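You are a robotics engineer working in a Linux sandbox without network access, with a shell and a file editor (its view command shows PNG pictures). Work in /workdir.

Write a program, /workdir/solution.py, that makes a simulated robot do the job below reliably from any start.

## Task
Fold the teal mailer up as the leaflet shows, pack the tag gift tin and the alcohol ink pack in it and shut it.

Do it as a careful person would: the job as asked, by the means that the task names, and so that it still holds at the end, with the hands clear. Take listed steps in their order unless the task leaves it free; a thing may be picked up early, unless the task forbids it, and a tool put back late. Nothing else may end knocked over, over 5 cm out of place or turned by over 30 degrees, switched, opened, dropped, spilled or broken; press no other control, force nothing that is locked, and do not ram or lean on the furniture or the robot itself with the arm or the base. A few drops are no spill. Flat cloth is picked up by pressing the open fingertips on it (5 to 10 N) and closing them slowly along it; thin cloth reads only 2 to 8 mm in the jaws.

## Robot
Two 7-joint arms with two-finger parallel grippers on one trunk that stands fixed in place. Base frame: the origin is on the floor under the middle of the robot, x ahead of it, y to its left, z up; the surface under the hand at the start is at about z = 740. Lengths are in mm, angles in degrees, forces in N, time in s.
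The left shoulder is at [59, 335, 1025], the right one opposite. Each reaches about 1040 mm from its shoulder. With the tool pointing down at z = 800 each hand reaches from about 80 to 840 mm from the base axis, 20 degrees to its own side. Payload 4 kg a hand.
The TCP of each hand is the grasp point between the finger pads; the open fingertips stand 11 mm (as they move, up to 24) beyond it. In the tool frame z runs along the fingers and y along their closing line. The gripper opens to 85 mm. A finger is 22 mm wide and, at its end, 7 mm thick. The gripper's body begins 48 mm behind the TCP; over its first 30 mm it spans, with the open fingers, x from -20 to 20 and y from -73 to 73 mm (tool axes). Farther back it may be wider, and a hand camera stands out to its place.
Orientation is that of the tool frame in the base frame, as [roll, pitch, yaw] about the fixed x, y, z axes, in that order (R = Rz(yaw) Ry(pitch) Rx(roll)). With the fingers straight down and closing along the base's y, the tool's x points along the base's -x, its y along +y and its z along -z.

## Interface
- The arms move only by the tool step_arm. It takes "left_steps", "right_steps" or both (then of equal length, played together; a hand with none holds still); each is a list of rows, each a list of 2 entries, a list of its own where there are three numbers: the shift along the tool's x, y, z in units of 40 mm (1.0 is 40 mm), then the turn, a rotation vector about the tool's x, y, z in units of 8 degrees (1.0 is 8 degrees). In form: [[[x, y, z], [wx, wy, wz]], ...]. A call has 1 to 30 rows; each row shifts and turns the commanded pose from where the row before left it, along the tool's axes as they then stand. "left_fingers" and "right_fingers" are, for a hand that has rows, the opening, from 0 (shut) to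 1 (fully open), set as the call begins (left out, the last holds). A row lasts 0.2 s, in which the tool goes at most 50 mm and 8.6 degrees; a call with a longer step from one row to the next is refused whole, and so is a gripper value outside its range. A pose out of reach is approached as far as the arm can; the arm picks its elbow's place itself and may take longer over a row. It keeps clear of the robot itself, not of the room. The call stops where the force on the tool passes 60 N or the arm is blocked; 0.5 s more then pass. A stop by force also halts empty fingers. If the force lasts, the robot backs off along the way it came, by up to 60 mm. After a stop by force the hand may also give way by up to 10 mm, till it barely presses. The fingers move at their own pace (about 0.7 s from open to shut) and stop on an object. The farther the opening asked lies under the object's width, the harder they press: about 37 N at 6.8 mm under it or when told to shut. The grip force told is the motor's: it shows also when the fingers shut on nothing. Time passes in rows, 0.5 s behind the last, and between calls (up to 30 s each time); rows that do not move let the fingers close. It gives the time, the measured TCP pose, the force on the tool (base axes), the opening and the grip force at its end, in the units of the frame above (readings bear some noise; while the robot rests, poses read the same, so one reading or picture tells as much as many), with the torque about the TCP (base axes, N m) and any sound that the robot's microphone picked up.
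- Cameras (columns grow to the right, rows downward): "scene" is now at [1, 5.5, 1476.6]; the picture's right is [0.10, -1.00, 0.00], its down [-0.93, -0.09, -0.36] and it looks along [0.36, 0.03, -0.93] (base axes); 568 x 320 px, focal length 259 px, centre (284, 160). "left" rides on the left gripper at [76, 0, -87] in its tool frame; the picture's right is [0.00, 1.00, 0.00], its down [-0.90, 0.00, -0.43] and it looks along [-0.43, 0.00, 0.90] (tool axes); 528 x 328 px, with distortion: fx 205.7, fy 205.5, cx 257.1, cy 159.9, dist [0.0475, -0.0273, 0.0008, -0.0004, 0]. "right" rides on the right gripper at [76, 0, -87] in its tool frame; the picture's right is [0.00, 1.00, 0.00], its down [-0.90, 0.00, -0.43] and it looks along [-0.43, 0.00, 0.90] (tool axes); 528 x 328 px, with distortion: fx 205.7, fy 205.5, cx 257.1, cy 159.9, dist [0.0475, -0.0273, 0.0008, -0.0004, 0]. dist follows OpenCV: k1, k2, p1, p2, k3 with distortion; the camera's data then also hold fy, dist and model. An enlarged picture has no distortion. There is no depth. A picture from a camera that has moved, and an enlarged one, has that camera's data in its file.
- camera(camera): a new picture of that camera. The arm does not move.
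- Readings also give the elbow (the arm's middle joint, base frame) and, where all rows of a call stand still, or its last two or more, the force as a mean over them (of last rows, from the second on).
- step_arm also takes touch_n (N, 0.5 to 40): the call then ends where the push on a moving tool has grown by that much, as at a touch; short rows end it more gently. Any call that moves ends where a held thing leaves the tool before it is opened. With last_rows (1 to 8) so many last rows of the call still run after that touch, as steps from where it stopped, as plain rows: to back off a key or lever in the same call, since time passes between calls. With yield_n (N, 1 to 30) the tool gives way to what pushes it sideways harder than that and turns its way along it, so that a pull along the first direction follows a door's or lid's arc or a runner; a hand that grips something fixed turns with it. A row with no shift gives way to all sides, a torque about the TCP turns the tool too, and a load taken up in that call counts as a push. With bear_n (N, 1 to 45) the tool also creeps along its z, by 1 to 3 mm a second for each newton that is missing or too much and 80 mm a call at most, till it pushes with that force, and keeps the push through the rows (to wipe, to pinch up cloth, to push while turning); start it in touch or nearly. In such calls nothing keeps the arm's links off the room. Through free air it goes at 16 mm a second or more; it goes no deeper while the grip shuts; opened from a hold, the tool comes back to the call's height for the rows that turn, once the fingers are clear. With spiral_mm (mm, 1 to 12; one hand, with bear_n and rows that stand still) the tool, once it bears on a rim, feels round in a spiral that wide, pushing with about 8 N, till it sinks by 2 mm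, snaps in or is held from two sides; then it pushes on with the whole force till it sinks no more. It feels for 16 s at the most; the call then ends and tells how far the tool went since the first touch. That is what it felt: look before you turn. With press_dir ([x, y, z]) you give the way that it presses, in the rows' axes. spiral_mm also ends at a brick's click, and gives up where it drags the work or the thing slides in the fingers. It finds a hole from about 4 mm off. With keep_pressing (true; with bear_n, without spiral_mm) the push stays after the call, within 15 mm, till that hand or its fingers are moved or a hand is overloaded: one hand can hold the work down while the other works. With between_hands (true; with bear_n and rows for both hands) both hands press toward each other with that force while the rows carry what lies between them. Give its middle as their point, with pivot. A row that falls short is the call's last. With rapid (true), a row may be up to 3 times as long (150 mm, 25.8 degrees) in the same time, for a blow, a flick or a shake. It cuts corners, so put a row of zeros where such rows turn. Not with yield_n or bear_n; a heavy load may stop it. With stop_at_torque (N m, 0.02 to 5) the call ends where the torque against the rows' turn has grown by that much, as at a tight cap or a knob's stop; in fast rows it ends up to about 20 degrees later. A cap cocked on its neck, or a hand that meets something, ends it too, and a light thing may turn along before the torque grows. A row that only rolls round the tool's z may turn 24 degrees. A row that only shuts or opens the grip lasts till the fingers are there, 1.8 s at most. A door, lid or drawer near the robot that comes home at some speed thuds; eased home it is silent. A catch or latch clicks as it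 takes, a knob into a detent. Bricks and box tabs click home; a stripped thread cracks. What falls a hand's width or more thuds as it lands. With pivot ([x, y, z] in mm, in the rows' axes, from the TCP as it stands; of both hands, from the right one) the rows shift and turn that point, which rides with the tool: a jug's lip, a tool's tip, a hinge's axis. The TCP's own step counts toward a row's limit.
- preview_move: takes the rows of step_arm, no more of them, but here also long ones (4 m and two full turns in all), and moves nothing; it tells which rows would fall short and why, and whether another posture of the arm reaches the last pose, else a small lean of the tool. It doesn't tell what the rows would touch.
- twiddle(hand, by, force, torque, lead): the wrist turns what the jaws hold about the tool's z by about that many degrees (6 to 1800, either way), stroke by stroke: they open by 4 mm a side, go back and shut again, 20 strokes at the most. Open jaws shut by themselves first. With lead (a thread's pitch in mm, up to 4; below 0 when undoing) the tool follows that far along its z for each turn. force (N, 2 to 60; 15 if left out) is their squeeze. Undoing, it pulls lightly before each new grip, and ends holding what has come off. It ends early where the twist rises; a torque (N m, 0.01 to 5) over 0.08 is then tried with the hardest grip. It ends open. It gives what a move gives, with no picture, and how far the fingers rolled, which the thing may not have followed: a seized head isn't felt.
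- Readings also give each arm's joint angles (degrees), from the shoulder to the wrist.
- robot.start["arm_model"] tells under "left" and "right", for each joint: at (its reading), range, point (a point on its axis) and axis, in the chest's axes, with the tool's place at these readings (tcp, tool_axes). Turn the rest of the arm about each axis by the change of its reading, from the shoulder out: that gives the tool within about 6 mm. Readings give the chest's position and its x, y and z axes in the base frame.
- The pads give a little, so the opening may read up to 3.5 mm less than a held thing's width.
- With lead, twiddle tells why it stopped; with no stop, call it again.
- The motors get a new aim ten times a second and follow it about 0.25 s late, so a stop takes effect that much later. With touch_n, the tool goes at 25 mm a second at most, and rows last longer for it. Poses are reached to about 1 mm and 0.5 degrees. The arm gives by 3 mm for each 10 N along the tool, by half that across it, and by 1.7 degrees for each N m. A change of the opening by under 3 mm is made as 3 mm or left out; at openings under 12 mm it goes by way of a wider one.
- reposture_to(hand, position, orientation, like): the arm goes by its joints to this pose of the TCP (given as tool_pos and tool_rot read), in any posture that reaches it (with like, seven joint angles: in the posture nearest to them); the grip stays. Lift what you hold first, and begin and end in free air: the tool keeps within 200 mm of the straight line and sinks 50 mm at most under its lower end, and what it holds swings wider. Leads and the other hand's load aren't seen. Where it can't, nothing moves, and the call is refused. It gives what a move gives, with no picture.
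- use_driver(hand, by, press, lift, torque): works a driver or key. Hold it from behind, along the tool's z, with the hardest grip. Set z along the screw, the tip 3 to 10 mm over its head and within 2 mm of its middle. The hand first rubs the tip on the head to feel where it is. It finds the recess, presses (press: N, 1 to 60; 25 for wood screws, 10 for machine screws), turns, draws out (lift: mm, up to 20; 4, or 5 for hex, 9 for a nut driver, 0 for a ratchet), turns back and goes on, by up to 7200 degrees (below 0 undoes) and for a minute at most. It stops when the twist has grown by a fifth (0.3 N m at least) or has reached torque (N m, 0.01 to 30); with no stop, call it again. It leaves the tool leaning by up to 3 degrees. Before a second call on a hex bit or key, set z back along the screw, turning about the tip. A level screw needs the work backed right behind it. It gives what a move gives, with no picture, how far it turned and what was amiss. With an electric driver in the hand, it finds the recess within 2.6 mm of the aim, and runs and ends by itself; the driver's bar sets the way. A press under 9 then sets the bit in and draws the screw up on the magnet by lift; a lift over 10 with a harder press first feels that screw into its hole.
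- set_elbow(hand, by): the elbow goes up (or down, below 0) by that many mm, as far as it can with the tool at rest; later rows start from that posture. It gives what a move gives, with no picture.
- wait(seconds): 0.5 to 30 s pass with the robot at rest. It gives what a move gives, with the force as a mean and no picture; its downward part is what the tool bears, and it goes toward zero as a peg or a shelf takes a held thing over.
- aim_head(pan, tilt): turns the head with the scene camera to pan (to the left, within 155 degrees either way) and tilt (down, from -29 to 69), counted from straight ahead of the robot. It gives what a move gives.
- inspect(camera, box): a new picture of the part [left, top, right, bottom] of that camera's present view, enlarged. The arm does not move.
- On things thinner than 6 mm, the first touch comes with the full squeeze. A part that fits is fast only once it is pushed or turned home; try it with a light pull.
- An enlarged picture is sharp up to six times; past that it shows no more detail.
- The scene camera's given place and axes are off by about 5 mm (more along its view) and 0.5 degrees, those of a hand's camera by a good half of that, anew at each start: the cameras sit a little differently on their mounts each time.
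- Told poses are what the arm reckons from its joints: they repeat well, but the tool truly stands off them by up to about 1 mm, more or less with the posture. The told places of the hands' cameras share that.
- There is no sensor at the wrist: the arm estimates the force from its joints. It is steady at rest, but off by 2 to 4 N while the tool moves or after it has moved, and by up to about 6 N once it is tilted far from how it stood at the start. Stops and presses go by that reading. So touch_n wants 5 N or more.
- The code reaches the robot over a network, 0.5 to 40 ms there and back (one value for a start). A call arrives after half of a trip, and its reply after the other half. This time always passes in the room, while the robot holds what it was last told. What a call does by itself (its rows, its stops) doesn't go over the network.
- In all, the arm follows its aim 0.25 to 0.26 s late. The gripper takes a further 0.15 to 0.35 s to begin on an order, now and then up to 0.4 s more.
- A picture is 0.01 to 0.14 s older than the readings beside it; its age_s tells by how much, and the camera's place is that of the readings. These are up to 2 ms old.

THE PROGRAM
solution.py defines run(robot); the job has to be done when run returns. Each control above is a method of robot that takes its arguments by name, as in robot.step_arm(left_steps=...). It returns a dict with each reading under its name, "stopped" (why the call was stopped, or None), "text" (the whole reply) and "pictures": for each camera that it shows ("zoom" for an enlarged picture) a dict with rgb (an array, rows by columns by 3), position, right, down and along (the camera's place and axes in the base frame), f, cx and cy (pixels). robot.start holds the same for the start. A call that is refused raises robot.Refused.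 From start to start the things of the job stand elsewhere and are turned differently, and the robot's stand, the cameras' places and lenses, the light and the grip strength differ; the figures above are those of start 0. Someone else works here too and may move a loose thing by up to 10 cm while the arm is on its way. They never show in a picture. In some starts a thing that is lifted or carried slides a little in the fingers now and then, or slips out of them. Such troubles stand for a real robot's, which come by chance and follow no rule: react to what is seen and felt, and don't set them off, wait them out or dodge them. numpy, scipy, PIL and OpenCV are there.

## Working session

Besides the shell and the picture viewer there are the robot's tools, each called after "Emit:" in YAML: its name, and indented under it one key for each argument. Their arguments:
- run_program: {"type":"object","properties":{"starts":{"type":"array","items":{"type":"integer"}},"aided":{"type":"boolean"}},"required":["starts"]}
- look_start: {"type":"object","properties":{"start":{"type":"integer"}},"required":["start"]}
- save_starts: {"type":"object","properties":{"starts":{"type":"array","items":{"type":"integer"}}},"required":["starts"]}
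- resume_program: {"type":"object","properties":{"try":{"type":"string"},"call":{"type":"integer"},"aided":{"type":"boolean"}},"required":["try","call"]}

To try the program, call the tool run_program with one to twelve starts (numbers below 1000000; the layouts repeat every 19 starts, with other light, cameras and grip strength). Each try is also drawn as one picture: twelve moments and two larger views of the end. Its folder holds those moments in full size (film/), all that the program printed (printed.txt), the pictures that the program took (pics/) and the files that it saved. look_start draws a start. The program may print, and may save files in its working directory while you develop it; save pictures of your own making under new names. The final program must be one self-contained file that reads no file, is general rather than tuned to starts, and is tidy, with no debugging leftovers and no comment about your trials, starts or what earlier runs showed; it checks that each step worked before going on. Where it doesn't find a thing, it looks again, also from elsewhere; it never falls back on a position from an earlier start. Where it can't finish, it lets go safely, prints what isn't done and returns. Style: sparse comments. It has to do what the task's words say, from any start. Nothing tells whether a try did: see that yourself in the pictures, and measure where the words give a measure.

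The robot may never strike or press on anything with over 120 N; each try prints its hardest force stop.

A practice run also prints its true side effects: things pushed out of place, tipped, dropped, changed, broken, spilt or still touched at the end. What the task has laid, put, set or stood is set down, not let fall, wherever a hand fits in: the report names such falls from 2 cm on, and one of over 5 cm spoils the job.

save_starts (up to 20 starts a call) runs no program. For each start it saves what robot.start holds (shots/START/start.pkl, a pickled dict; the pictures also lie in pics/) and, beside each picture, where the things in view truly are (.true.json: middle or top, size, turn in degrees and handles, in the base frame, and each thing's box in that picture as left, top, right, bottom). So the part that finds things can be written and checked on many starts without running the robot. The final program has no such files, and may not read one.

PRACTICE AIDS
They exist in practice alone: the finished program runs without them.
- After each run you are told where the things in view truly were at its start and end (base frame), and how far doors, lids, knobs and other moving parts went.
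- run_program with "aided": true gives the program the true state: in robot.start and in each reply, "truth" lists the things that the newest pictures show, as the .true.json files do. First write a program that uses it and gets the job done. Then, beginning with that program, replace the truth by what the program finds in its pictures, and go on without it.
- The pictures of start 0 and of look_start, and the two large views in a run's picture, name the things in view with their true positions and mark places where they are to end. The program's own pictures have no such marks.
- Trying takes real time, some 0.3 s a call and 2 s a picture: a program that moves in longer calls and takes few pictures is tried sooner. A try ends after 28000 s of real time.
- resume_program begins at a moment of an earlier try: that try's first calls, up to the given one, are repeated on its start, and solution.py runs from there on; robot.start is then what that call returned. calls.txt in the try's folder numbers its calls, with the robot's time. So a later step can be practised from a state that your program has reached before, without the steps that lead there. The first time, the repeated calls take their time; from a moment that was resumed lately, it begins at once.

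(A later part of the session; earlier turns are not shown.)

Emit:
run_program:
  starts: [116,117,118,119,120,121,122,123,124]

```text
start 116: the program ran to its end; ended at 837 s after 540 calls; force stops 0; side effects: none; picture: runs/084_start116/film.png
truly, at the start (base frame, mm): teal mailer middle [346.0, -35.0, 741.0], turned -89.0 degrees; tag gift tin middle [335.0, 317.0, 748.0], turned 138.0 degrees; teal mailer inside top [350.0, -35.0, 743.0], turned -89.0 degrees; alcohol ink pack middle [421.0, -365.0, 754.0], turned -41.0 degrees; teal mailer right lid wing middle [528.0, -140.0, 741.0], turned to 0.0 degrees (shut 90.0, open 0.0); teal mailer left lid wing middle [525.0, 75.0, 741.0], turned to 0.0 degrees (shut 90.0, open 0.0); teal mailer left back ear middle [435.0, 81.0, 741.0], turned to 0.0 degrees (shut 90.0, open 0.0); teal mailer right back ear middle [437.0, -149.0, 741.0], turned to 0.0 degrees (shut 90.0, open 0.0); teal mailer left inner wall middle [344.0, 169.0, 741.0], turned to 0.0 degrees (shut 90.0, open 0.0); teal mailer left wall top middle [345.0, 131.0, 741.0], turned to 0.0 degrees (shut 90.0, open 0.0); teal mailer right inner wall middle [348.0, -238.0, 741.0], turned to 0.0 degrees (shut 90.0, open 0.0); teal mailer left outer wall middle [345.0, 93.0, 741.0], turned to -0.0 degrees (shut 90.0, open 0.0); teal mailer right wall top middle [348.0, -200.0, 741.0], turned to 0.0 degrees (shut 90.0, open 0.0); teal mailer right outer wall middle [348.0, -163.0, 741.0], turned to -0.0 degrees (shut 90.0, open 0.0); teal mailer lid middle [527.0, -33.0, 741.0], turned to -0.0 degrees (shut 90.0, open 0.0); teal mailer back wall middle [437.0, -34.0, 741.0], turned to -0.0 degrees (shut 90.0, open 0.0)
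truly, at the end (base frame, mm): teal mailer middle [477.0, 7.0, 741.0], turned -90.0 degrees; teal mailer left wall top middle [478.0, 97.0, 811.0], turned to 85.2 degrees (shut 90.0, open 0.0); teal mailer right wall top middle [477.0, -83.0, 811.0], turned to 86.0 degrees (shut 90.0, open 0.0); teal mailer left outer wall middle [478.0, 101.0, 776.0], turned to 89.6 degrees (shut 90.0, open 0.0); teal mailer left lid wing middle [480.0, 90.0, 783.0], turned to 88.8 degrees (shut 90.0, open 0.0); teal mailer left inner wall middle [478.0, 94.0, 777.0], turned to 94.5 degrees (shut 90.0, open 0.0); teal mailer right outer wall middle [477.0, -86.0, 776.0], turned to 89.6 degrees (shut 90.0, open 0.0); teal mailer right lid wing middle [479.0, -75.0, 783.0], turned to 88.8 degrees (shut 90.0, open 0.0); teal mailer right inner wall middle [477.0, -79.0, 777.0], turned to 93.8 degrees (shut 90.0, open 0.0); teal mailer lid middle [478.0, 7.0, 809.0], turned to 91.5 degrees (shut 90.0, open 0.0); teal mailer tuck flap middle [424.0, 7.0, 776.0], turned to 88.1 degrees (shut 90.0, open 0.0); teal mailer front wall middle [421.0, 7.0, 776.0], turned to 90.0 degrees (shut 90.0, open 0.0); teal mailer back wall middle [534.0, 7.0, 776.0], turned to 90.4 degrees (shut 90.0, open 0.0)
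truly, parts that move: teal mailer right lid wing turns from 90 (shut) to 0 (open) degrees: 0 at the start, -0.3 to 94.8 on the way, 88.8 at the end; teal mailer left lid wing turns from 90 (shut) to 0 (open) degrees: 0 at the start, -0.2 to 94.7 on the way, 88.8 at the end; teal mailer left back ear turns from 90 (shut) to 0 (open) degrees: 0 at the start, -37.9 to 144.6 on the way, 89.5 at the end; teal mailer right back ear turns from 90 (shut) to 0 (open) degrees: 0 at the start, -37.9 to 144.7 on the way, 89.5 at the end; teal mailer left inner wall turns from 90 (shut) to 0 (open) degrees: 0 at the start, 0 to 154.3 on the way, 94.5 at the end; teal mailer left wall top turns from 90 (shut) to 0 (open) degrees: 0 at the start, -0.6 to 89.5 on the way, 85.2 at the end; teal mailer right inner wall turns from 90 (shut) to 0 (open) degrees: 0 at the start, 0 to 154.3 on the way, 93.8 at the end; teal mailer left outer wall turns from 90 (shut) to 0 (open) degrees: -0 at the start, -3.4 to 90.5 on the way, 89.6 at the end

start 117: the program ran to its end; ended at 760 s after 477 calls; force stops 0; side effects: none; picture: runs/084_start117/film.png
truly, at the start (base frame, mm): teal mailer middle [394.0, 47.0, 741.0], turned -120.0 degrees; tag gift tin middle [424.0, 364.0, 748.0], turned -69.0 degrees; teal mailer inside top [398.0, 45.0, 743.0], turned -120.0 degrees; alcohol ink pack middle [513.0, -338.0, 754.0], turned -155.0 degrees; teal mailer left inner wall middle [495.0, 224.0, 741.0], turned to 0.0 degrees (shut 90.0, open 0.0); teal mailer left wall top middle [476.0, 192.0, 741.0], turned to 0.0 degrees (shut 90.0, open 0.0); teal mailer right lid wing middle [498.0, -135.0, 741.0], turned to 0.0 degrees (shut 90.0, open 0.0); teal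 mailer left outer wall middle [457.0, 159.0, 741.0], turned to -0.0 degrees (shut 90.0, open 0.0); teal mailer right back ear middle [415.0, -97.0, 741.0], turned to 0.0 degrees (shut 90.0, open 0.0); teal mailer left front ear middle [373.0, 192.0, 741.0], turned to -0.0 degrees (shut 90.0, open 0.0); teal mailer left back ear middle [529.0, 103.0, 741.0], turned to 0.0 degrees (shut 90.0, open 0.0); teal mailer lid middle [551.0, -42.0, 741.0], turned to -0.0 degrees (shut 90.0, open 0.0); teal mailer tuck flap middle [626.0, -84.0, 741.0], turned to -0.0 degrees (shut 90.0, open 0.0); teal mailer back wall middle [474.0, 2.0, 741.0], turned to -0.0 degrees (shut 90.0, open 0.0); teal mailer right wall top middle [312.0, -97.0, 741.0], turned to 0.0 degrees (shut 90.0, open 0.0); teal mailer right inner wall middle [294.0, -129.0, 741.0], turned to 0.0 degrees (shut 90.0, open 0.0)
truly, at the end (base frame, mm): teal mailer middle [487.0, 3.0, 741.0], turned -87.0 degrees; teal mailer left wall top middle [483.0, 93.0, 811.0], turned to 84.4 degrees (shut 90.0, open 0.0); teal mailer right wall top middle [491.0, -88.0, 811.0], turned to 85.9 degrees (shut 90.0, open 0.0); teal mailer left outer wall middle [483.0, 96.0, 776.0], turned to 89.6 degrees (shut 90.0, open 0.0); teal mailer left front ear middle [451.0, 91.0, 775.0], turned to 89.5 degrees (shut 90.0, open 0.0); teal mailer left lid wing middle [485.0, 85.0, 783.0], turned to 88.8 degrees (shut 90.0, open 0.0); teal mailer right outer wall middle [491.0, -91.0, 776.0], turned to 89.6 degrees (shut 90.0, open 0.0); teal mailer left inner wall middle [483.0, 89.0, 777.0], turned to 95.3 degrees (shut 90.0, open 0.0); teal mailer right lid wing middle [493.0, -80.0, 783.0], turned to 89.0 degrees (shut 90.0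, open 0.0); teal mailer right inner wall middle [491.0, -84.0, 777.0], turned to 93.6 degrees (shut 90.0, open 0.0); teal mailer lid middle [488.0, 3.0, 809.0], turned to 91.5 degrees (shut 90.0, open 0.0); teal mailer front wall middle [430.0, 0.0, 776.0], turned to 89.9 degrees (shut 90.0, open 0.0); teal mailer tuck flap middle [433.0, 0.0, 776.0], turned to 88.1 degrees (shut 90.0, open 0.0); teal mailer back wall middle [543.0, 5.0, 776.0], turned to 90.5 degrees (shut 90.0, open 0.0)
truly, parts that move: teal mailer left inner wall turns from 90 (shut) to 0 (open) degrees: 0 at the start, 0 to 154.3 on the way, 95.3 at the end; teal mailer left wall top turns from 90 (shut) to 0 (open) degrees: 0 at the start, -0.7 to 88.8 on the way, 84.4 at the end; teal mailer right lid wing turns from 90 (shut) to 0 (open) degrees: 0 at the start, 0 to 98.5 on the way, 89 at the end; teal mailer left outer wall turns from 90 (shut) to 0 (open) degrees: -0 at the start, -3.7 to 90.5 on the way, 89.6 at the end; teal mailer right back ear turns from 90 (shut) to 0 (open) degrees: 0 at the start, -28.5 to 145.4 on the way, 89.5 at the end; teal mailer left front ear turns from 90 (shut) to 0 (open) degrees: -0 at the start, -39.2 to 148.2 on the way, 89.5 at the end; teal mailer left back ear turns from 90 (shut) to 0 (open) degrees: 0 at the start, -28.5 to 143.8 on the way, 89.5 at the end; teal mailer lid turns from 90 (shut) to 0 (open) degrees: -0 at the start, -8.1 to 91.5 on the way, 91.5 at the end

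start 118: the program ran to its end; ended at 762 s after 481 calls; force stops 0; side effects: none; picture: runs/084_start118/film.png
truly, at the start (base frame, mm): teal mailer middle [493.0, -87.0, 741.0], turned -30.0 degrees; tag gift tin middle [460.0, 277.0, 748.0], turned -22.0 degrees; teal mailer inside top [495.0, -83.0, 743.0], turned -30.0 degrees; alcohol ink pack middle [404.0, -349.0, 754.0], turned -136.0 degrees; teal mailer left lid wing middle [491.0, 123.0, 741.0], turned to 0.0 degrees (shut 90.0, open 0.0); teal mailer tuck flap middle [627.0, 144.0, 741.0], turned to -0.0 degrees (shut 90.0, open 0.0); teal mailer lid middle [584.0, 70.0, 741.0], turned to -0.0 degrees (shut 90.0, open 0.0); teal mailer left back ear middle [439.0, 49.0, 741.0], turned to 0.0 degrees (shut 90.0, open 0.0); teal mailer back wall middle [539.0, -8.0, 741.0], turned to -0.0 degrees (shut 90.0, open 0.0); teal mailer right lid wing middle [677.0, 16.0, 741.0], turned to 0.0 degrees (shut 90.0, open 0.0); teal mailer left outer wall middle [383.0, -22.0, 741.0], turned to -0.0 degrees (shut 90.0, open 0.0); teal mailer left wall top middle [350.0, -4.0, 741.0], turned to 0.0 degrees (shut 90.0, open 0.0); teal mailer right front ear middle [548.0, -222.0, 741.0], turned to -0.0 degrees (shut 90.0, open 0.0); teal mailer front wall middle [448.0, -165.0, 741.0], turned to 0.0 degrees (shut 90.0, open 0.0); teal mailer left inner wall middle [318.0, 15.0, 741.0], turned to 0.0 degrees (shut 90.0, open 0.0); teal mailer right back ear middle [638.0, -67.0, 741.0], turned to 0.0 degrees (shut 90.0, open 0.0)
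truly, at the end (base frame, mm): teal mailer middle [485.0, -3.0, 741.0], turned -89.0 degrees; teal mailer right wall top middle [486.0, -93.0, 811.0], turned to 85.7 degrees (shut 90.0, open 0.0); teal mailer left wall top middle [484.0, 88.0, 811.0], turned to 84.6 degrees (shut 90.0, open 0.0); teal mailer right front ear middle [455.0, -93.0, 775.0], turned to 89.5 degrees (shut 90.0, open 0.0); teal mailer right outer wall middle [486.0, -96.0, 776.0], turned to 89.6 degrees (shut 90.0, open 0.0); teal mailer right lid wing middle [488.0, -85.0, 783.0], turned to 88.8 degrees (shut 90.0, open 0.0); teal mailer left outer wall middle [484.0, 91.0, 776.0], turned to 89.7 degrees (shut 90.0, open 0.0); teal mailer left front ear middle [452.0, 87.0, 775.0], turned to 89.5 degrees (shut 90.0, open 0.0); teal mailer right inner wall middle [486.0, -89.0, 777.0], turned to 94.0 degrees (shut 90.0, open 0.0); teal mailer left lid wing middle [486.0, 80.0, 783.0], turned to 88.2 degrees (shut 90.0, open 0.0); teal mailer left inner wall middle [484.0, 84.0, 777.0], turned to 95.7 degrees (shut 90.0, open 0.0); teal mailer lid middle [486.0, -3.0, 809.0], turned to 91.5 degrees (shut 90.0, open 0.0); teal mailer tuck flap middle [431.0, -3.0, 776.0], turned to 88.1 degrees (shut 90.0, open 0.0); teal mailer front wall middle [428.0, -3.0, 776.0], turned to 89.9 degrees (shut 90.0, open 0.0); teal mailer back wall middle [541.0, -2.0, 776.0], turned to 90.3 degrees (shut 90.0, open 0.0)
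truly, parts that move: teal mailer left lid wing turns from 90 (shut) to 0 (open) degrees: 0 at the start, -0.5 to 93.1 on the way, 88.2 at the end; teal mailer tuck flap turns from 90 (shut) to 0 (open) degrees: -0 at the start, -0.5 to 107.6 on the way, 88.1 at the end; teal mailer lid turns from 90 (shut) to 0 (open) degrees: -0 at the start, -7.3 to 91.5 on the way, 91.5 at the end; teal mailer left back ear turns from 90 (shut) to 0 (open) degrees: 0 at the start, -39.6 to 144.5 on the way, 89.5 at the end; teal mailer back wall turns from 90 (shut) to 0 (open) degrees: -0 at the start, -0 to 151.1 on the way, 90.3 at the end; teal mailer right lid wing turns from 90 (shut) to 0 (open) degrees: 0 at the start, 0 to 97.4 on the way, 88.8 at the end; teal mailer left outer wall turns from 90 (shut) to 0 (open) degrees: -0 at the start, -1.4 to 90.5 on the way, 89.7 at the end; teal mailer left wall top turns from 90 (shut) to 0 (open) degrees: 0 at the start, -0.6 to 89.2 on the way, 84.6 at the end

start 119: the program ran to its end; ended at 771 s after 486 calls; force stops 0; side effects: none; picture: runs/084_start119/film.png
truly, at the start (base frame, mm): teal mailer middle [501.0, 32.0, 741.0], turned -93.0 degrees; tag gift tin middle [541.0, 349.0, 748.0], turned -101.0 degrees; teal mailer inside top [505.0, 32.0, 743.0], turned -93.0 degrees; alcohol ink pack middle [487.0, -311.0, 754.0], turned -136.0 degrees; teal mailer right inner wall middle [490.0, -171.0, 741.0], turned to 0.0 degrees (shut 90.0, open 0.0); teal mailer right wall top middle [492.0, -134.0, 741.0], turned to 0.0 degrees (shut 90.0, open 0.0); teal mailer right outer wall middle [494.0, -96.0, 741.0], turned to -0.0 degrees (shut 90.0, open 0.0); teal mailer right back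 ear middle [584.0, -88.0, 741.0], turned to 0.0 degrees (shut 90.0, open 0.0); teal mailer left inner wall middle [512.0, 235.0, 741.0], turned to 0.0 degrees (shut 90.0, open 0.0); teal mailer left wall top middle [510.0, 198.0, 741.0], turned to 0.0 degrees (shut 90.0, open 0.0); teal mailer right front ear middle [405.0, -78.0, 741.0], turned to -0.0 degrees (shut 90.0, open 0.0); teal mailer left outer wall middle [508.0, 160.0, 741.0], turned to -0.0 degrees (shut 90.0, open 0.0); teal mailer left front ear middle [418.0, 152.0, 741.0], turned to -0.0 degrees (shut 90.0, open 0.0); teal mailer right lid wing middle [675.0, -85.0, 741.0], turned to 0.0 degrees (shut 90.0, open 0.0); teal mailer left back ear middle [597.0, 142.0, 741.0], turned to 0.0 degrees (shut 90.0, open 0.0); teal mailer back wall middle [592.0, 27.0, 741.0], turned to -0.0 degrees (shut 90.0, open 0.0)
truly, at the end (base frame, mm): teal mailer left wall top middle [474.0, 96.0, 811.0], turned to 85.6 degrees (shut 90.0, open 0.0); teal mailer right wall top middle [475.0, -85.0, 811.0], turned to 86.2 degrees (shut 90.0, open 0.0); teal mailer left outer wall middle [474.0, 99.0, 776.0], turned to 89.6 degrees (shut 90.0, open 0.0); teal mailer left lid wing middle [476.0, 88.0, 783.0], turned to 88.8 degrees (shut 90.0, open 0.0); teal mailer left inner wall middle [474.0, 92.0, 777.0], turned to 94.1 degrees (shut 90.0, open 0.0); teal mailer right outer wall middle [475.0, -88.0, 776.0], turned to 89.6 degrees (shut 90.0, open 0.0); teal mailer right lid wing middle [477.0, -77.0, 783.0], turned to 88.7 degrees (shut 90.0, open 0.0); teal mailer right inner wall middle [475.0, -81.0, 777.0], turned to 93.6 degrees (shut 90.0, open 0.0); teal mailer lid middle [475.0, 6.0, 808.0], turned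 to 91.5 degrees (shut 90.0, open 0.0); teal mailer front wall middle [418.0, 5.0, 776.0], turned to 89.8 degrees (shut 90.0, open 0.0); teal mailer tuck flap middle [421.0, 5.0, 775.0], turned to 88.1 degrees (shut 90.0, open 0.0); teal mailer back wall middle [531.0, 6.0, 776.0], turned to 90.6 degrees (shut 90.0, open 0.0)
truly, parts that move: teal mailer right inner wall turns from 90 (shut) to 0 (open) degrees: 0 at the start, 0 to 154.3 on the way, 93.6 at the end; teal mailer right wall top turns from 90 (shut) to 0 (open) degrees: 0 at the start, -0.4 to 89.1 on the way, 86.2 at the end; teal mailer right outer wall turns from 90 (shut) to 0 (open) degrees: -0 at the start, -1.4 to 90.4 on the way, 89.6 at the end; teal mailer right back ear turns from 90 (shut) to 0 (open) degrees: 0 at the start, -35.9 to 144.4 on the way, 89.5 at the end; teal mailer left inner wall turns from 90 (shut) to 0 (open) degrees: 0 at the start, 0 to 154.4 on the way, 94.1 at the end; teal mailer left wall top turns from 90 (shut) to 0 (open) degrees: 0 at the start, -0.6 to 89.7 on the way, 85.6 at the end; teal mailer right front ear turns from 90 (shut) to 0 (open) degrees: -0 at the start, -48.3 to 148.1 on the way, 89.5 at the end; teal mailer left outer wall turns from 90 (shut) to 0 (open) degrees: -0 at the start, -2.8 to 90.5 on the way, 89.6 at the end

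start 120: the program ran to its end; ended at 936 s after 600 calls; force stops 0; side effects: none; picture: runs/084_start120/film.png
truly, at the start (base frame, mm): teal mailer middle [455.0, 28.0, 741.0], turned 154.0 degrees; tag gift tin middle [332.0, 317.0, 748.0], turned 175.0 degrees; teal mailer inside top [453.0, 24.0, 743.0], turned 154.0 degrees; alcohol ink pack middle [437.0, -321.0, 754.0], turned 22.0 degrees; teal mailer left lid wing middle [471.0, -181.0, 741.0], turned to 0.0 degrees (shut 90.0, open 0.0); teal mailer front wall middle [495.0, 109.0, 741.0], turned to 0.0 degrees (shut 90.0, open 0.0); teal mailer right front ear middle [392.0, 160.0, 741.0], turned to -0.0 degrees (shut 90.0, open 0.0); teal mailer left back ear middle [518.0, -104.0, 741.0], turned to 0.0 degrees (shut 90.0, open 0.0); teal mailer tuck flap middle [336.0, -210.0, 741.0], turned to -0.0 degrees (shut 90.0, open 0.0); teal mailer lid middle [374.0, -134.0, 741.0], turned to -0.0 degrees (shut 90.0, open 0.0); teal mailer left front ear middle [598.0, 57.0, 741.0], turned to -0.0 degrees (shut 90.0, open 0.0); teal mailer back wall middle [414.0, -54.0, 741.0], turned to -0.0 degrees (shut 90.0, open 0.0); teal mailer right outer wall middle [340.0, 85.0, 741.0], turned to -0.0 degrees (shut 90.0, open 0.0); teal mailer left wall top middle [603.0, -46.0, 741.0], turned to 0.0 degrees (shut 90.0, open 0.0); teal mailer left outer wall middle [569.0, -29.0, 741.0], turned to -0.0 degrees (shut 90.0, open 0.0); teal mailer right wall top middle [306.0, 102.0, 741.0], turned to 0.0 degrees (shut 90.0, open 0.0)
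truly, at the end (base frame, mm): teal mailer middle [479.0, 4.0, 741.0], turned -88.0 degrees; teal mailer left wall top middle [477.0, 94.0, 811.0], turned to 85.0 degrees (shut 90.0, open 0.0); teal mailer right wall top middle [482.0, -87.0, 811.0], turned to 86.0 degrees (shut 90.0, open 0.0); teal mailer left outer wall middle [477.0, 97.0, 776.0], turned to 89.7 degrees (shut 90.0, open 0.0); teal mailer left lid wing middle [479.0, 86.0, 783.0], turned to 88.1 degrees (shut 90.0, open 0.0); teal mailer right outer wall middle [482.0, -90.0, 776.0], turned to 89.6 degrees (shut 90.0, open 0.0); teal mailer right front ear middle [450.0, -87.0, 775.0], turned to 89.5 degrees (shut 90.0, open 0.0); teal mailer left inner wall middle [477.0, 90.0, 777.0], turned to 95.4 degrees (shut 90.0, open 0.0); teal mailer right lid wing middle [484.0, -79.0, 783.0], turned to 88.3 degrees (shut 90.0, open 0.0); teal mailer right inner wall middle [482.0, -83.0, 777.0], turned to 94.2 degrees (shut 90.0, open 0.0); teal mailer lid middle [481.0, 4.0, 809.0], turned to 91.5 degrees (shut 90.0, open 0.0); teal mailer tuck flap middle [426.0, 2.0, 776.0], turned to 88.1 degrees (shut 90.0, open 0.0); teal mailer front wall middle [423.0, 2.0, 776.0], turned to 90.0 degrees (shut 90.0, open 0.0); teal mailer back wall middle [536.0, 5.0, 776.0], turned to 90.4 degrees (shut 90.0, open 0.0)
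truly, parts that move: teal mailer left lid wing turns from 90 (shut) to 0 (open) degrees: 0 at the start, -0.2 to 93.9 on the way, 88.1 at the end; teal mailer front wall turns from 90 (shut) to 0 (open) degrees: 0 at the start, 0 to 151.9 on the way, 90 at the end; teal mailer right front ear turns from 90 (shut) to 0 (open) degrees: -0 at the start, -47.6 to 147.9 on the way, 89.5 at the end; teal mailer left back ear turns from 90 (shut) to 0 (open) degrees: 0 at the start, -37.1 to 144.4 on the way, 89.5 at the end; teal mailer tuck flap turns from 90 (shut) to 0 (open) degrees: -0 at the start, -0 to 108 on the way, 88.1 at the end; teal mailer lid turns from 90 (shut) to 0 (open) degrees: -0 at the start, -6.9 to 91.5 on the way, 91.5 at the end; teal mailer left front ear turns from 90 (shut) to 0 (open) degrees: -0 at the start, -47.6 to 148.1 on the way, 89.5 at the end; teal mailer back wall turns from 90 (shut) to 0 (open) degrees: -0 at the start, -0 to 150.4 on the way, 90.4 at the end

start 121: the program ran to its end; ended at 694 s after 443 calls; force stops 0; side effects: none; picture: runs/084_start121/film.png
truly, at the start (base frame, mm): teal mailer middle [414.0, -1.0, 741.0], turned -135.0 degrees; tag gift tin middle [366.0, 387.0, 748.0], turned 106.0 degrees; teal mailer inside top [417.0, -4.0, 743.0], turned -135.0 degrees; alcohol ink pack middle [348.0, -377.0, 754.0], turned 85.0 degrees; teal mailer lid middle [542.0, -128.0, 741.0], turned to -0.0 degrees (shut 90.0, open 0.0); teal mailer right lid wing middle [467.0, -205.0, 741.0], turned to 0.0 degrees (shut 90.0, open 0.0); teal mailer tuck flap middle [603.0, -188.0, 741.0], turned to -0.0 degrees (shut 90.0, open 0.0); teal mailer back wall middle [479.0, -65.0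, 741.0], turned to -0.0 degrees (shut 90.0, open 0.0); teal mailer right back ear middle [397.0, -146.0, 741.0], turned to 0.0 degrees (shut 90.0, open 0.0); teal mailer left front ear middle [431.0, 144.0, 741.0], turned to -0.0 degrees (shut 90.0, open 0.0); teal mailer left inner wall middle [557.0, 143.0, 741.0], turned to 0.0 degrees (shut 90.0, open 0.0); teal mailer left lid wing middle [618.0, -52.0, 741.0], turned to 0.0 degrees (shut 90.0, open 0.0); teal mailer left wall top middle [531.0, 117.0, 741.0], turned to 0.0 degrees (shut 90.0, open 0.0); teal mailer left outer wall middle [504.0, 90.0, 741.0], turned to -0.0 degrees (shut 90.0, open 0.0); teal mailer left back ear middle [559.0, 18.0, 741.0], turned to 0.0 degrees (shut 90.0, open 0.0); teal mailer right outer wall middle [324.0, -92.0, 741.0], turned to -0.0 degrees (shut 90.0, open 0.0)
truly, at the end (base frame, mm): teal mailer middle [474.0, 3.0, 741.0], turned -90.0 degrees; teal mailer left wall top middle [475.0, 93.0, 811.0], turned to 84.5 degrees (shut 90.0, open 0.0); teal mailer right wall top middle [473.0, -87.0, 811.0], turned to 86.1 degrees (shut 90.0, open 0.0); teal mailer left outer wall middle [475.0, 97.0, 776.0], turned to 89.7 degrees (shut 90.0, open 0.0); teal mailer left front ear middle [443.0, 93.0, 775.0], turned to 89.5 degrees (shut 90.0, open 0.0); teal mailer left lid wing middle [477.0, 86.0, 783.0], turned to 88.1 degrees (shut 90.0, open 0.0); teal mailer right outer wall middle [473.0, -90.0, 776.0], turned to 89.7 degrees (shut 90.0, open 0.0); teal mailer left inner wall middle [475.0, 90.0, 777.0], turned to 95.9 degrees (shut 90.0, open 0.0); teal mailer right front ear middle [442.0, -87.0, 775.0], turned to 89.5 degrees (shut 90.0, open 0.0); teal mailer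 right lid wing middle [475.0, -80.0, 783.0], turned to 88.1 degrees (shut 90.0, open 0.0); teal mailer right inner wall middle [473.0, -84.0, 777.0], turned to 94.3 degrees (shut 90.0, open 0.0); teal mailer lid middle [475.0, 3.0, 809.0], turned to 91.5 degrees (shut 90.0, open 0.0); teal mailer tuck flap middle [420.0, 4.0, 776.0], turned to 88.1 degrees (shut 90.0, open 0.0); teal mailer front wall middle [417.0, 4.0, 776.0], turned to 89.8 degrees (shut 90.0, open 0.0); teal mailer back wall middle [530.0, 3.0, 776.0], turned to 90.5 degrees (shut 90.0, open 0.0); mailer leaflet middle [805.0, -71.0, 873.0], turned -81.0 degrees
truly, parts that move: teal mailer lid turns from 90 (shut) to 0 (open) degrees: -0 at the start, -5.5 to 91.5 on the way, 91.5 at the end; teal mailer right lid wing turns from 90 (shut) to 0 (open) degrees: 0 at the start, 0 to 95.5 on the way, 88.1 at the end; teal mailer tuck flap turns from 90 (shut) to 0 (open) degrees: -0 at the start, -0 to 106 on the way, 88.1 at the end; teal mailer back wall turns from 90 (shut) to 0 (open) degrees: -0 at the start, -0 to 151.1 on the way, 90.5 at the end; teal mailer right back ear turns from 90 (shut) to 0 (open) degrees: 0 at the start, -39.6 to 144 on the way, 89.5 at the end; teal mailer left front ear turns from 90 (shut) to 0 (open) degrees: -0 at the start, -27.9 to 148.4 on the way, 89.5 at the end; teal mailer left inner wall turns from 90 (shut) to 0 (open) degrees: 0 at the start, 0 to 154.3 on the way, 95.9 at the end; teal mailer left lid wing turns from 90 (shut) to 0 (open) degrees: 0 at the start, -0.6 to 93.1 on the way, 88.1 at the end

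start 122: the program ran to its end; ended at 837 s after 523 calls; force stops 0; side effects: none; picture: runs/084_start122/film.png
truly, at the start (base frame, mm): teal mailer middle [404.0, 59.0, 741.0], turned -55.0 degrees; tag gift tin middle [352.0, 383.0, 748.0], turned 142.0 degrees; teal mailer inside top [408.0, 61.0, 743.0], turned -55.0 degrees; alcohol ink pack middle [450.0, -270.0, 754.0], turned -167.0 degrees; teal mailer right front ear middle [397.0, -87.0, 741.0], turned to -0.0 degrees (shut 90.0, open 0.0); teal mailer right wall top middle [500.0, -77.0, 741.0], turned to 0.0 degrees (shut 90.0, open 0.0); teal mailer left lid wing middle [490.0, 251.0, 741.0], turned to 0.0 degrees (shut 90.0, open 0.0); teal mailer right outer wall middle [478.0, -46.0, 741.0], turned to -0.0 degrees (shut 90.0, open 0.0); teal mailer right inner wall middle [521.0, -107.0, 741.0], turned to 0.0 degrees (shut 90.0, open 0.0); teal mailer tuck flap middle [622.0, 212.0, 741.0], turned to -0.0 degrees (shut 90.0, open 0.0); teal mailer right back ear middle [544.0, 16.0, 741.0], turned to 0.0 degrees (shut 90.0, open 0.0); teal mailer front wall middle [330.0, 7.0, 741.0], turned to 0.0 degrees (shut 90.0, open 0.0); teal mailer left back ear middle [412.0, 205.0, 741.0], turned to 0.0 degrees (shut 90.0, open 0.0); teal mailer lid middle [552.0, 163.0, 741.0], turned to -0.0 degrees (shut 90.0, open 0.0); teal mailer back wall middle [479.0, 111.0, 741.0], turned to -0.0 degrees (shut 90.0, open 0.0); teal mailer right lid wing middle [614.0, 75.0, 741.0], turned to 0.0 degrees (shut 90.0, open 0.0)
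truly, at the end (base frame, mm): teal mailer middle [479.0, -2.0, 741.0], turned -89.0 degrees; teal mailer right wall top middle [481.0, -92.0, 811.0], turned to 86.5 degrees (shut 90.0, open 0.0); teal mailer left wall top middle [477.0, 88.0, 811.0], turned to 85.1 degrees (shut 90.0, open 0.0); teal mailer right outer wall middle [481.0, -96.0, 776.0], turned to 89.6 degrees (shut 90.0, open 0.0); teal mailer right lid wing middle [483.0, -85.0, 783.0], turned to 88.4 degrees (shut 90.0, open 0.0); teal mailer right inner wall middle [481.0, -89.0, 777.0], turned to 93.6 degrees (shut 90.0, open 0.0); teal mailer left outer wall middle [477.0, 91.0, 776.0], turned to 89.7 degrees (shut 90.0, open 0.0); teal mailer left front ear middle [445.0, 87.0, 775.0], turned to 89.5 degrees (shut 90.0, open 0.0); teal mailer left lid wing middle [479.0, 81.0, 783.0], turned to 88.4 degrees (shut 90.0, open 0.0); teal mailer left inner wall middle [477.0, 85.0, 777.0], turned to 95.0 degrees (shut 90.0, open 0.0); teal mailer lid middle [480.0, -2.0, 809.0], turned to 91.5 degrees (shut 90.0, open 0.0); teal mailer tuck flap middle [425.0, -4.0, 776.0], turned to 88.1 degrees (shut 90.0, open 0.0); teal mailer front wall middle [422.0, -4.0, 776.0], turned to 89.9 degrees (shut 90.0, open 0.0); teal mailer back wall middle [535.0, -1.0, 776.0], turned to 90.4 degrees (shut 90.0, open 0.0)
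truly, parts that move: teal mailer right front ear turns from 90 (shut) to 0 (open) degrees: -0 at the start, -28.2 to 147.8 on the way, 89.5 at the end; teal mailer right wall top turns from 90 (shut) to 0 (open) degrees: 0 at the start, -0.4 to 89.4 on the way, 86.5 at the end; teal mailer left lid wing turns from 90 (shut) to 0 (open) degrees: 0 at the start, 0 to 94.6 on the way, 88.4 at the end; teal mailer right outer wall turns from 90 (shut) to 0 (open) degrees: -0 at the start, -0.7 to 90.4 on the way, 89.6 at the end; teal mailer right inner wall turns from 90 (shut) to 0 (open) degrees: 0 at the start, 0 to 154.3 on the way, 93.6 at the end; teal mailer tuck flap turns from 90 (shut) to 0 (open) degrees: -0 at the start, -0.3 to 110.3 on the way, 88.1 at the end; teal mailer right back ear turns from 90 (shut) to 0 (open) degrees: 0 at the start, -41 to 144.5 on the way, 89.5 at the end; teal mailer front wall turns from 90 (shut) to 0 (open) degrees: 0 at the start, 0 to 147.3 on the way, 89.9 at the end

start 123: the program ran to its end; ended at 660 s after 431 calls; force stops 0; side effects: none; picture: runs/084_start123/film.png
truly, at the start (base frame, mm): teal mailer middle [510.0, 47.0, 741.0], turned -51.0 degrees; tag gift tin middle [492.0, 387.0, 748.0], turned 127.0 degrees; teal mailer inside top [513.0, 50.0, 743.0], turned -51.0 degrees; alcohol ink pack middle [495.0, -405.0, 754.0], turned -34.0 degrees; teal mailer left lid wing middle [581.0, 245.0, 741.0], turned to 0.0 degrees (shut 90.0, open 0.0); teal mailer left back ear middle [506.0, 193.0, 741.0], turned to 0.0 degrees (shut 90.0, open 0.0); teal mailer right front ear middle [514.0, -98.0, 741.0], turned to -0.0 degrees (shut 90.0, open 0.0); teal mailer left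 inner wall middle [381.0, 204.0, 741.0], turned to 0.0 degrees (shut 90.0, open 0.0); teal mailer left wall top middle [405.0, 176.0, 741.0], turned to 0.0 degrees (shut 90.0, open 0.0); teal mailer left outer wall middle [429.0, 146.0, 741.0], turned to -0.0 degrees (shut 90.0, open 0.0); teal mailer right wall top middle [615.0, -81.0, 741.0], turned to 0.0 degrees (shut 90.0, open 0.0); teal mailer right inner wall middle [639.0, -109.0, 741.0], turned to 0.0 degrees (shut 90.0, open 0.0); teal mailer right outer wall middle [591.0, -51.0, 741.0], turned to -0.0 degrees (shut 90.0, open 0.0); teal mailer lid middle [649.0, 162.0, 741.0], turned to -0.0 degrees (shut 90.0, open 0.0); teal mailer front wall middle [440.0, -10.0, 741.0], turned to 0.0 degrees (shut 90.0, open 0.0); teal mailer back wall middle [580.0, 105.0, 741.0], turned to -0.0 degrees (shut 90.0, open 0.0)
truly, at the end (base frame, mm): teal mailer middle [508.0, 6.0, 741.0], turned -88.0 degrees; tag gift tin middle [492.0, 387.0, 748.0], turned 127.0 degrees; teal mailer inside top [512.0, 7.0, 743.0], turned -88.0 degrees; alcohol ink pack middle [511.0, 8.0, 757.0], turned 2.0 degrees; teal mailer left lid wing middle [564.0, 116.0, 865.0], turned to 0.0 degrees (shut 90.0, open 0.0); teal mailer right lid wing middle [571.0, -99.0, 865.0], turned to 1.0 degrees (shut 90.0, open 0.0); teal mailer left wall top middle [505.0, 97.0, 811.0], turned to 88.1 degrees (shut 90.0, open 0.0); teal mailer right wall top middle [512.0, -84.0, 811.0], turned to 88.0 degrees (shut 90.0, open 0.0); teal mailer left outer wall middle [505.0, 100.0, 776.0], turned to 89.6 degrees (shut 90.0, open 0.0); teal mailer tuck flap middle [570.0, 9.0, 951.0], turned to -0.7 degrees (shut 90.0, open 0.0); teal mailer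 left inner wall middle [505.0, 93.0, 777.0], turned to 91.3 degrees (shut 90.0, open 0.0); teal mailer right outer wall middle [512.0, -87.0, 776.0], turned to 89.6 degrees (shut 90.0, open 0.0); teal mailer right inner wall middle [512.0, -80.0, 777.0], turned to 91.4 degrees (shut 90.0, open 0.0); teal mailer lid middle [568.0, 9.0, 865.0], turned to -0.6 degrees (shut 90.0, open 0.0); teal mailer front wall middle [451.0, 4.0, 776.0], turned to 89.1 degrees (shut 90.0, open 0.0); teal mailer back wall middle [565.0, 9.0, 776.0], turned to 89.0 degrees (shut 90.0, open 0.0)
truly, parts that move: teal mailer left lid wing turns from 90 (shut) to 0 (open) degrees: 0 at the start, 0 to 0 on the way, 0 at the end; teal mailer left back ear turns from 90 (shut) to 0 (open) degrees: 0 at the start, -35.9 to 144.5 on the way, 89.5 at the end; teal mailer right front ear turns from 90 (shut) to 0 (open) degrees: -0 at the start, -38 to 148.3 on the way, 89.5 at the end; teal mailer left inner wall turns from 90 (shut) to 0 (open) degrees: 0 at the start, 0 to 154.3 on the way, 91.3 at the end; teal mailer left wall top turns from 90 (shut) to 0 (open) degrees: 0 at the start, -0.6 to 89 on the way, 88.1 at the end; teal mailer left outer wall turns from 90 (shut) to 0 (open) degrees: -0 at the start, -3.1 to 90.5 on the way, 89.6 at the end; teal mailer right wall top turns from 90 (shut) to 0 (open) degrees: 0 at the start, -0.4 to 89.3 on the way, 88 at the end; teal mailer right inner wall turns from 90 (shut) to 0 (open) degrees: 0 at the start, 0 to 154.3 on the way, 91.4 at the end
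Not done: packing the tag gift tin, the wings, shutting the lid (the tag gift tin is not where it was).

start 124: the program ran to its end; ended at 756 s after 492 calls; force stops 0; side effects: none; picture: runs/084_start124/film.png
truly, at the start (base frame, mm): teal mailer middle [390.0, 22.0, 741.0], turned -80.0 degrees; tag gift tin middle [386.0, 326.0, 748.0], turned -40.0 degrees; teal mailer inside top [393.0, 23.0, 743.0], turned -80.0 degrees; alcohol ink pack middle [401.0, -374.0, 754.0], turned -28.0 degrees; teal mailer left back ear middle [458.0, 151.0, 741.0], turned to 0.0 degrees (shut 90.0, open 0.0); teal mailer left lid wing middle [549.0, 159.0, 741.0], turned to 0.0 degrees (shut 90.0, open 0.0); teal mailer left inner wall middle [355.0, 222.0, 741.0], turned to 0.0 degrees (shut 90.0, open 0.0); teal mailer left wall top middle [361.0, 185.0, 741.0], turned to 0.0 degrees (shut 90.0, open 0.0); teal mailer right wall top middle [418.0, -141.0, 741.0], turned to 0.0 degrees (shut 90.0, open 0.0); teal mailer right outer wall middle [411.0, -104.0, 741.0], turned to -0.0 degrees (shut 90.0, open 0.0); teal mailer right inner wall middle [424.0, -178.0, 741.0], turned to 0.0 degrees (shut 90.0, open 0.0); teal mailer left outer wall middle [368.0, 148.0, 741.0], turned to -0.0 degrees (shut 90.0, open 0.0); teal mailer right back ear middle [498.0, -76.0, 741.0], turned to 0.0 degrees (shut 90.0, open 0.0); teal mailer right front ear middle [321.0, -107.0, 741.0], turned to -0.0 degrees (shut 90.0, open 0.0); teal mailer lid middle [567.0, 53.0, 741.0], turned to -0.0 degrees (shut 90.0, open 0.0); teal mailer back wall middle [479.0, 38.0, 741.0], turned to -0.0 degrees (shut 90.0, open 0.0)
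truly, at the end (base frame, mm): teal mailer middle [478.0, 5.0, 741.0], turned -88.0 degrees; teal mailer left wall top middle [475.0, 95.0, 811.0], turned to 84.9 degrees (shut 90.0, open 0.0); teal mailer right wall top middle [481.0, -85.0, 811.0], turned to 85.8 degrees (shut 90.0, open 0.0); teal mailer left outer wall middle [474.0, 98.0, 776.0], turned to 89.7 degrees (shut 90.0, open 0.0); teal mailer left lid wing middle [477.0, 88.0, 783.0], turned to 88.1 degrees (shut 90.0, open 0.0); teal mailer left inner wall middle [475.0, 92.0, 777.0], turned to 95.4 degrees (shut 90.0, open 0.0); teal mailer right outer wall middle [481.0, -89.0, 776.0], turned to 89.7 degrees (shut 90.0, open 0.0); teal mailer right lid wing middle [483.0, -78.0, 783.0], turned to 88.2 degrees (shut 90.0, open 0.0); teal mailer right inner wall middle [481.0, -82.0, 777.0], turned to 94.5 degrees (shut 90.0, open 0.0); teal mailer lid middle [479.0, 5.0, 809.0], turned to 91.5 degrees (shut 90.0, open 0.0); teal mailer tuck flap middle [424.0, 3.0, 776.0], turned to 88.1 degrees (shut 90.0, open 0.0); teal mailer front wall middle [421.0, 3.0, 776.0], turned to 90.0 degrees (shut 90.0, open 0.0); teal mailer back wall middle [534.0, 7.0, 776.0], turned to 90.3 degrees (shut 90.0, open 0.0)
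truly, parts that move: teal mailer left back ear turns from 90 (shut) to 0 (open) degrees: 0 at the start, -32.1 to 144.4 on the way, 89.5 at the end; teal mailer left lid wing turns from 90 (shut) to 0 (open) degrees: 0 at the start, -0.9 to 94.3 on the way, 88.1 at the end; teal mailer left inner wall turns from 90 (shut) to 0 (open) degrees: 0 at the start, 0 to 154.4 on the way, 95.4 at the end; teal mailer left wall top turns from 90 (shut) to 0 (open) degrees: 0 at the start, -0.5 to 89.4 on the way, 84.9 at the end; teal mailer right wall top turns from 90 (shut) to 0 (open) degrees: 0 at the start, -0.4 to 89 on the way, 85.8 at the end; teal mailer right outer wall turns from 90 (shut) to 0 (open) degrees: -0 at the start, -0.5 to 90.4 on the way, 89.7 at the end; teal mailer right inner wall turns from 90 (shut) to 0 (open) degrees: 0 at the start, 0 to 154.3 on the way, 94.5 at the end; teal mailer left outer wall turns from 90 (shut) to 0 (open) degrees: -0 at the start, -2.5 to 90.5 on the way, 89.7 at the end
```

```bash
cd /workdir && tail -60 runs/084_start123/calls.txt | awk '{printf "%s:%s ", $1, $4}'; echo; ls runs/084_start123/pics | tail -30
```

```text
372:step_arm 373:inspect 374:camera 375:camera 376:inspect 377:inspect 378:camera 379:camera 380:inspect 381:camera 382:step_arm 383:camera 384:step_arm 385:step_arm 386:step_arm 387:step_arm 388:inspect 389:camera 390:camera 391:inspect 392:camera 393:step_arm 394:camera 395:step_arm 396:step_arm 397:step_arm 398:step_arm 399:inspect 400:camera 401:camera 402:inspect 403:camera 404:step_arm 405:camera 406:step_arm 407:step_arm 408:step_arm 409:step_arm 410:inspect 411:camera 412:camera 413:inspect 414:camera 415:step_arm 416:camera 417:step_arm 418:step_arm 419:step_arm 420:step_arm 421:inspect 422:camera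 423:camera 424:inspect 425:camera 426:step_arm 427:camera 428:step_arm 429:step_arm 430:step_arm 431:step_arm 
444_zoom.json
444_zoom.png
445_scene.json
445_scene.png
447_left.json
447_left.png
452_zoom.json
452_zoom.png
453_left.json
453_left.png
454_right.json
454_right.png
455_zoom.json
455_zoom.png
456_scene.json
456_scene.png
458_left.json
458_left.png
463_zoom.json
463_zoom.png
464_left.json
464_left.png
465_right.json
465_right.png
466_zoom.json
466_zoom.png
467_scene.json
467_scene.png
469_left.json
469_left.png
```

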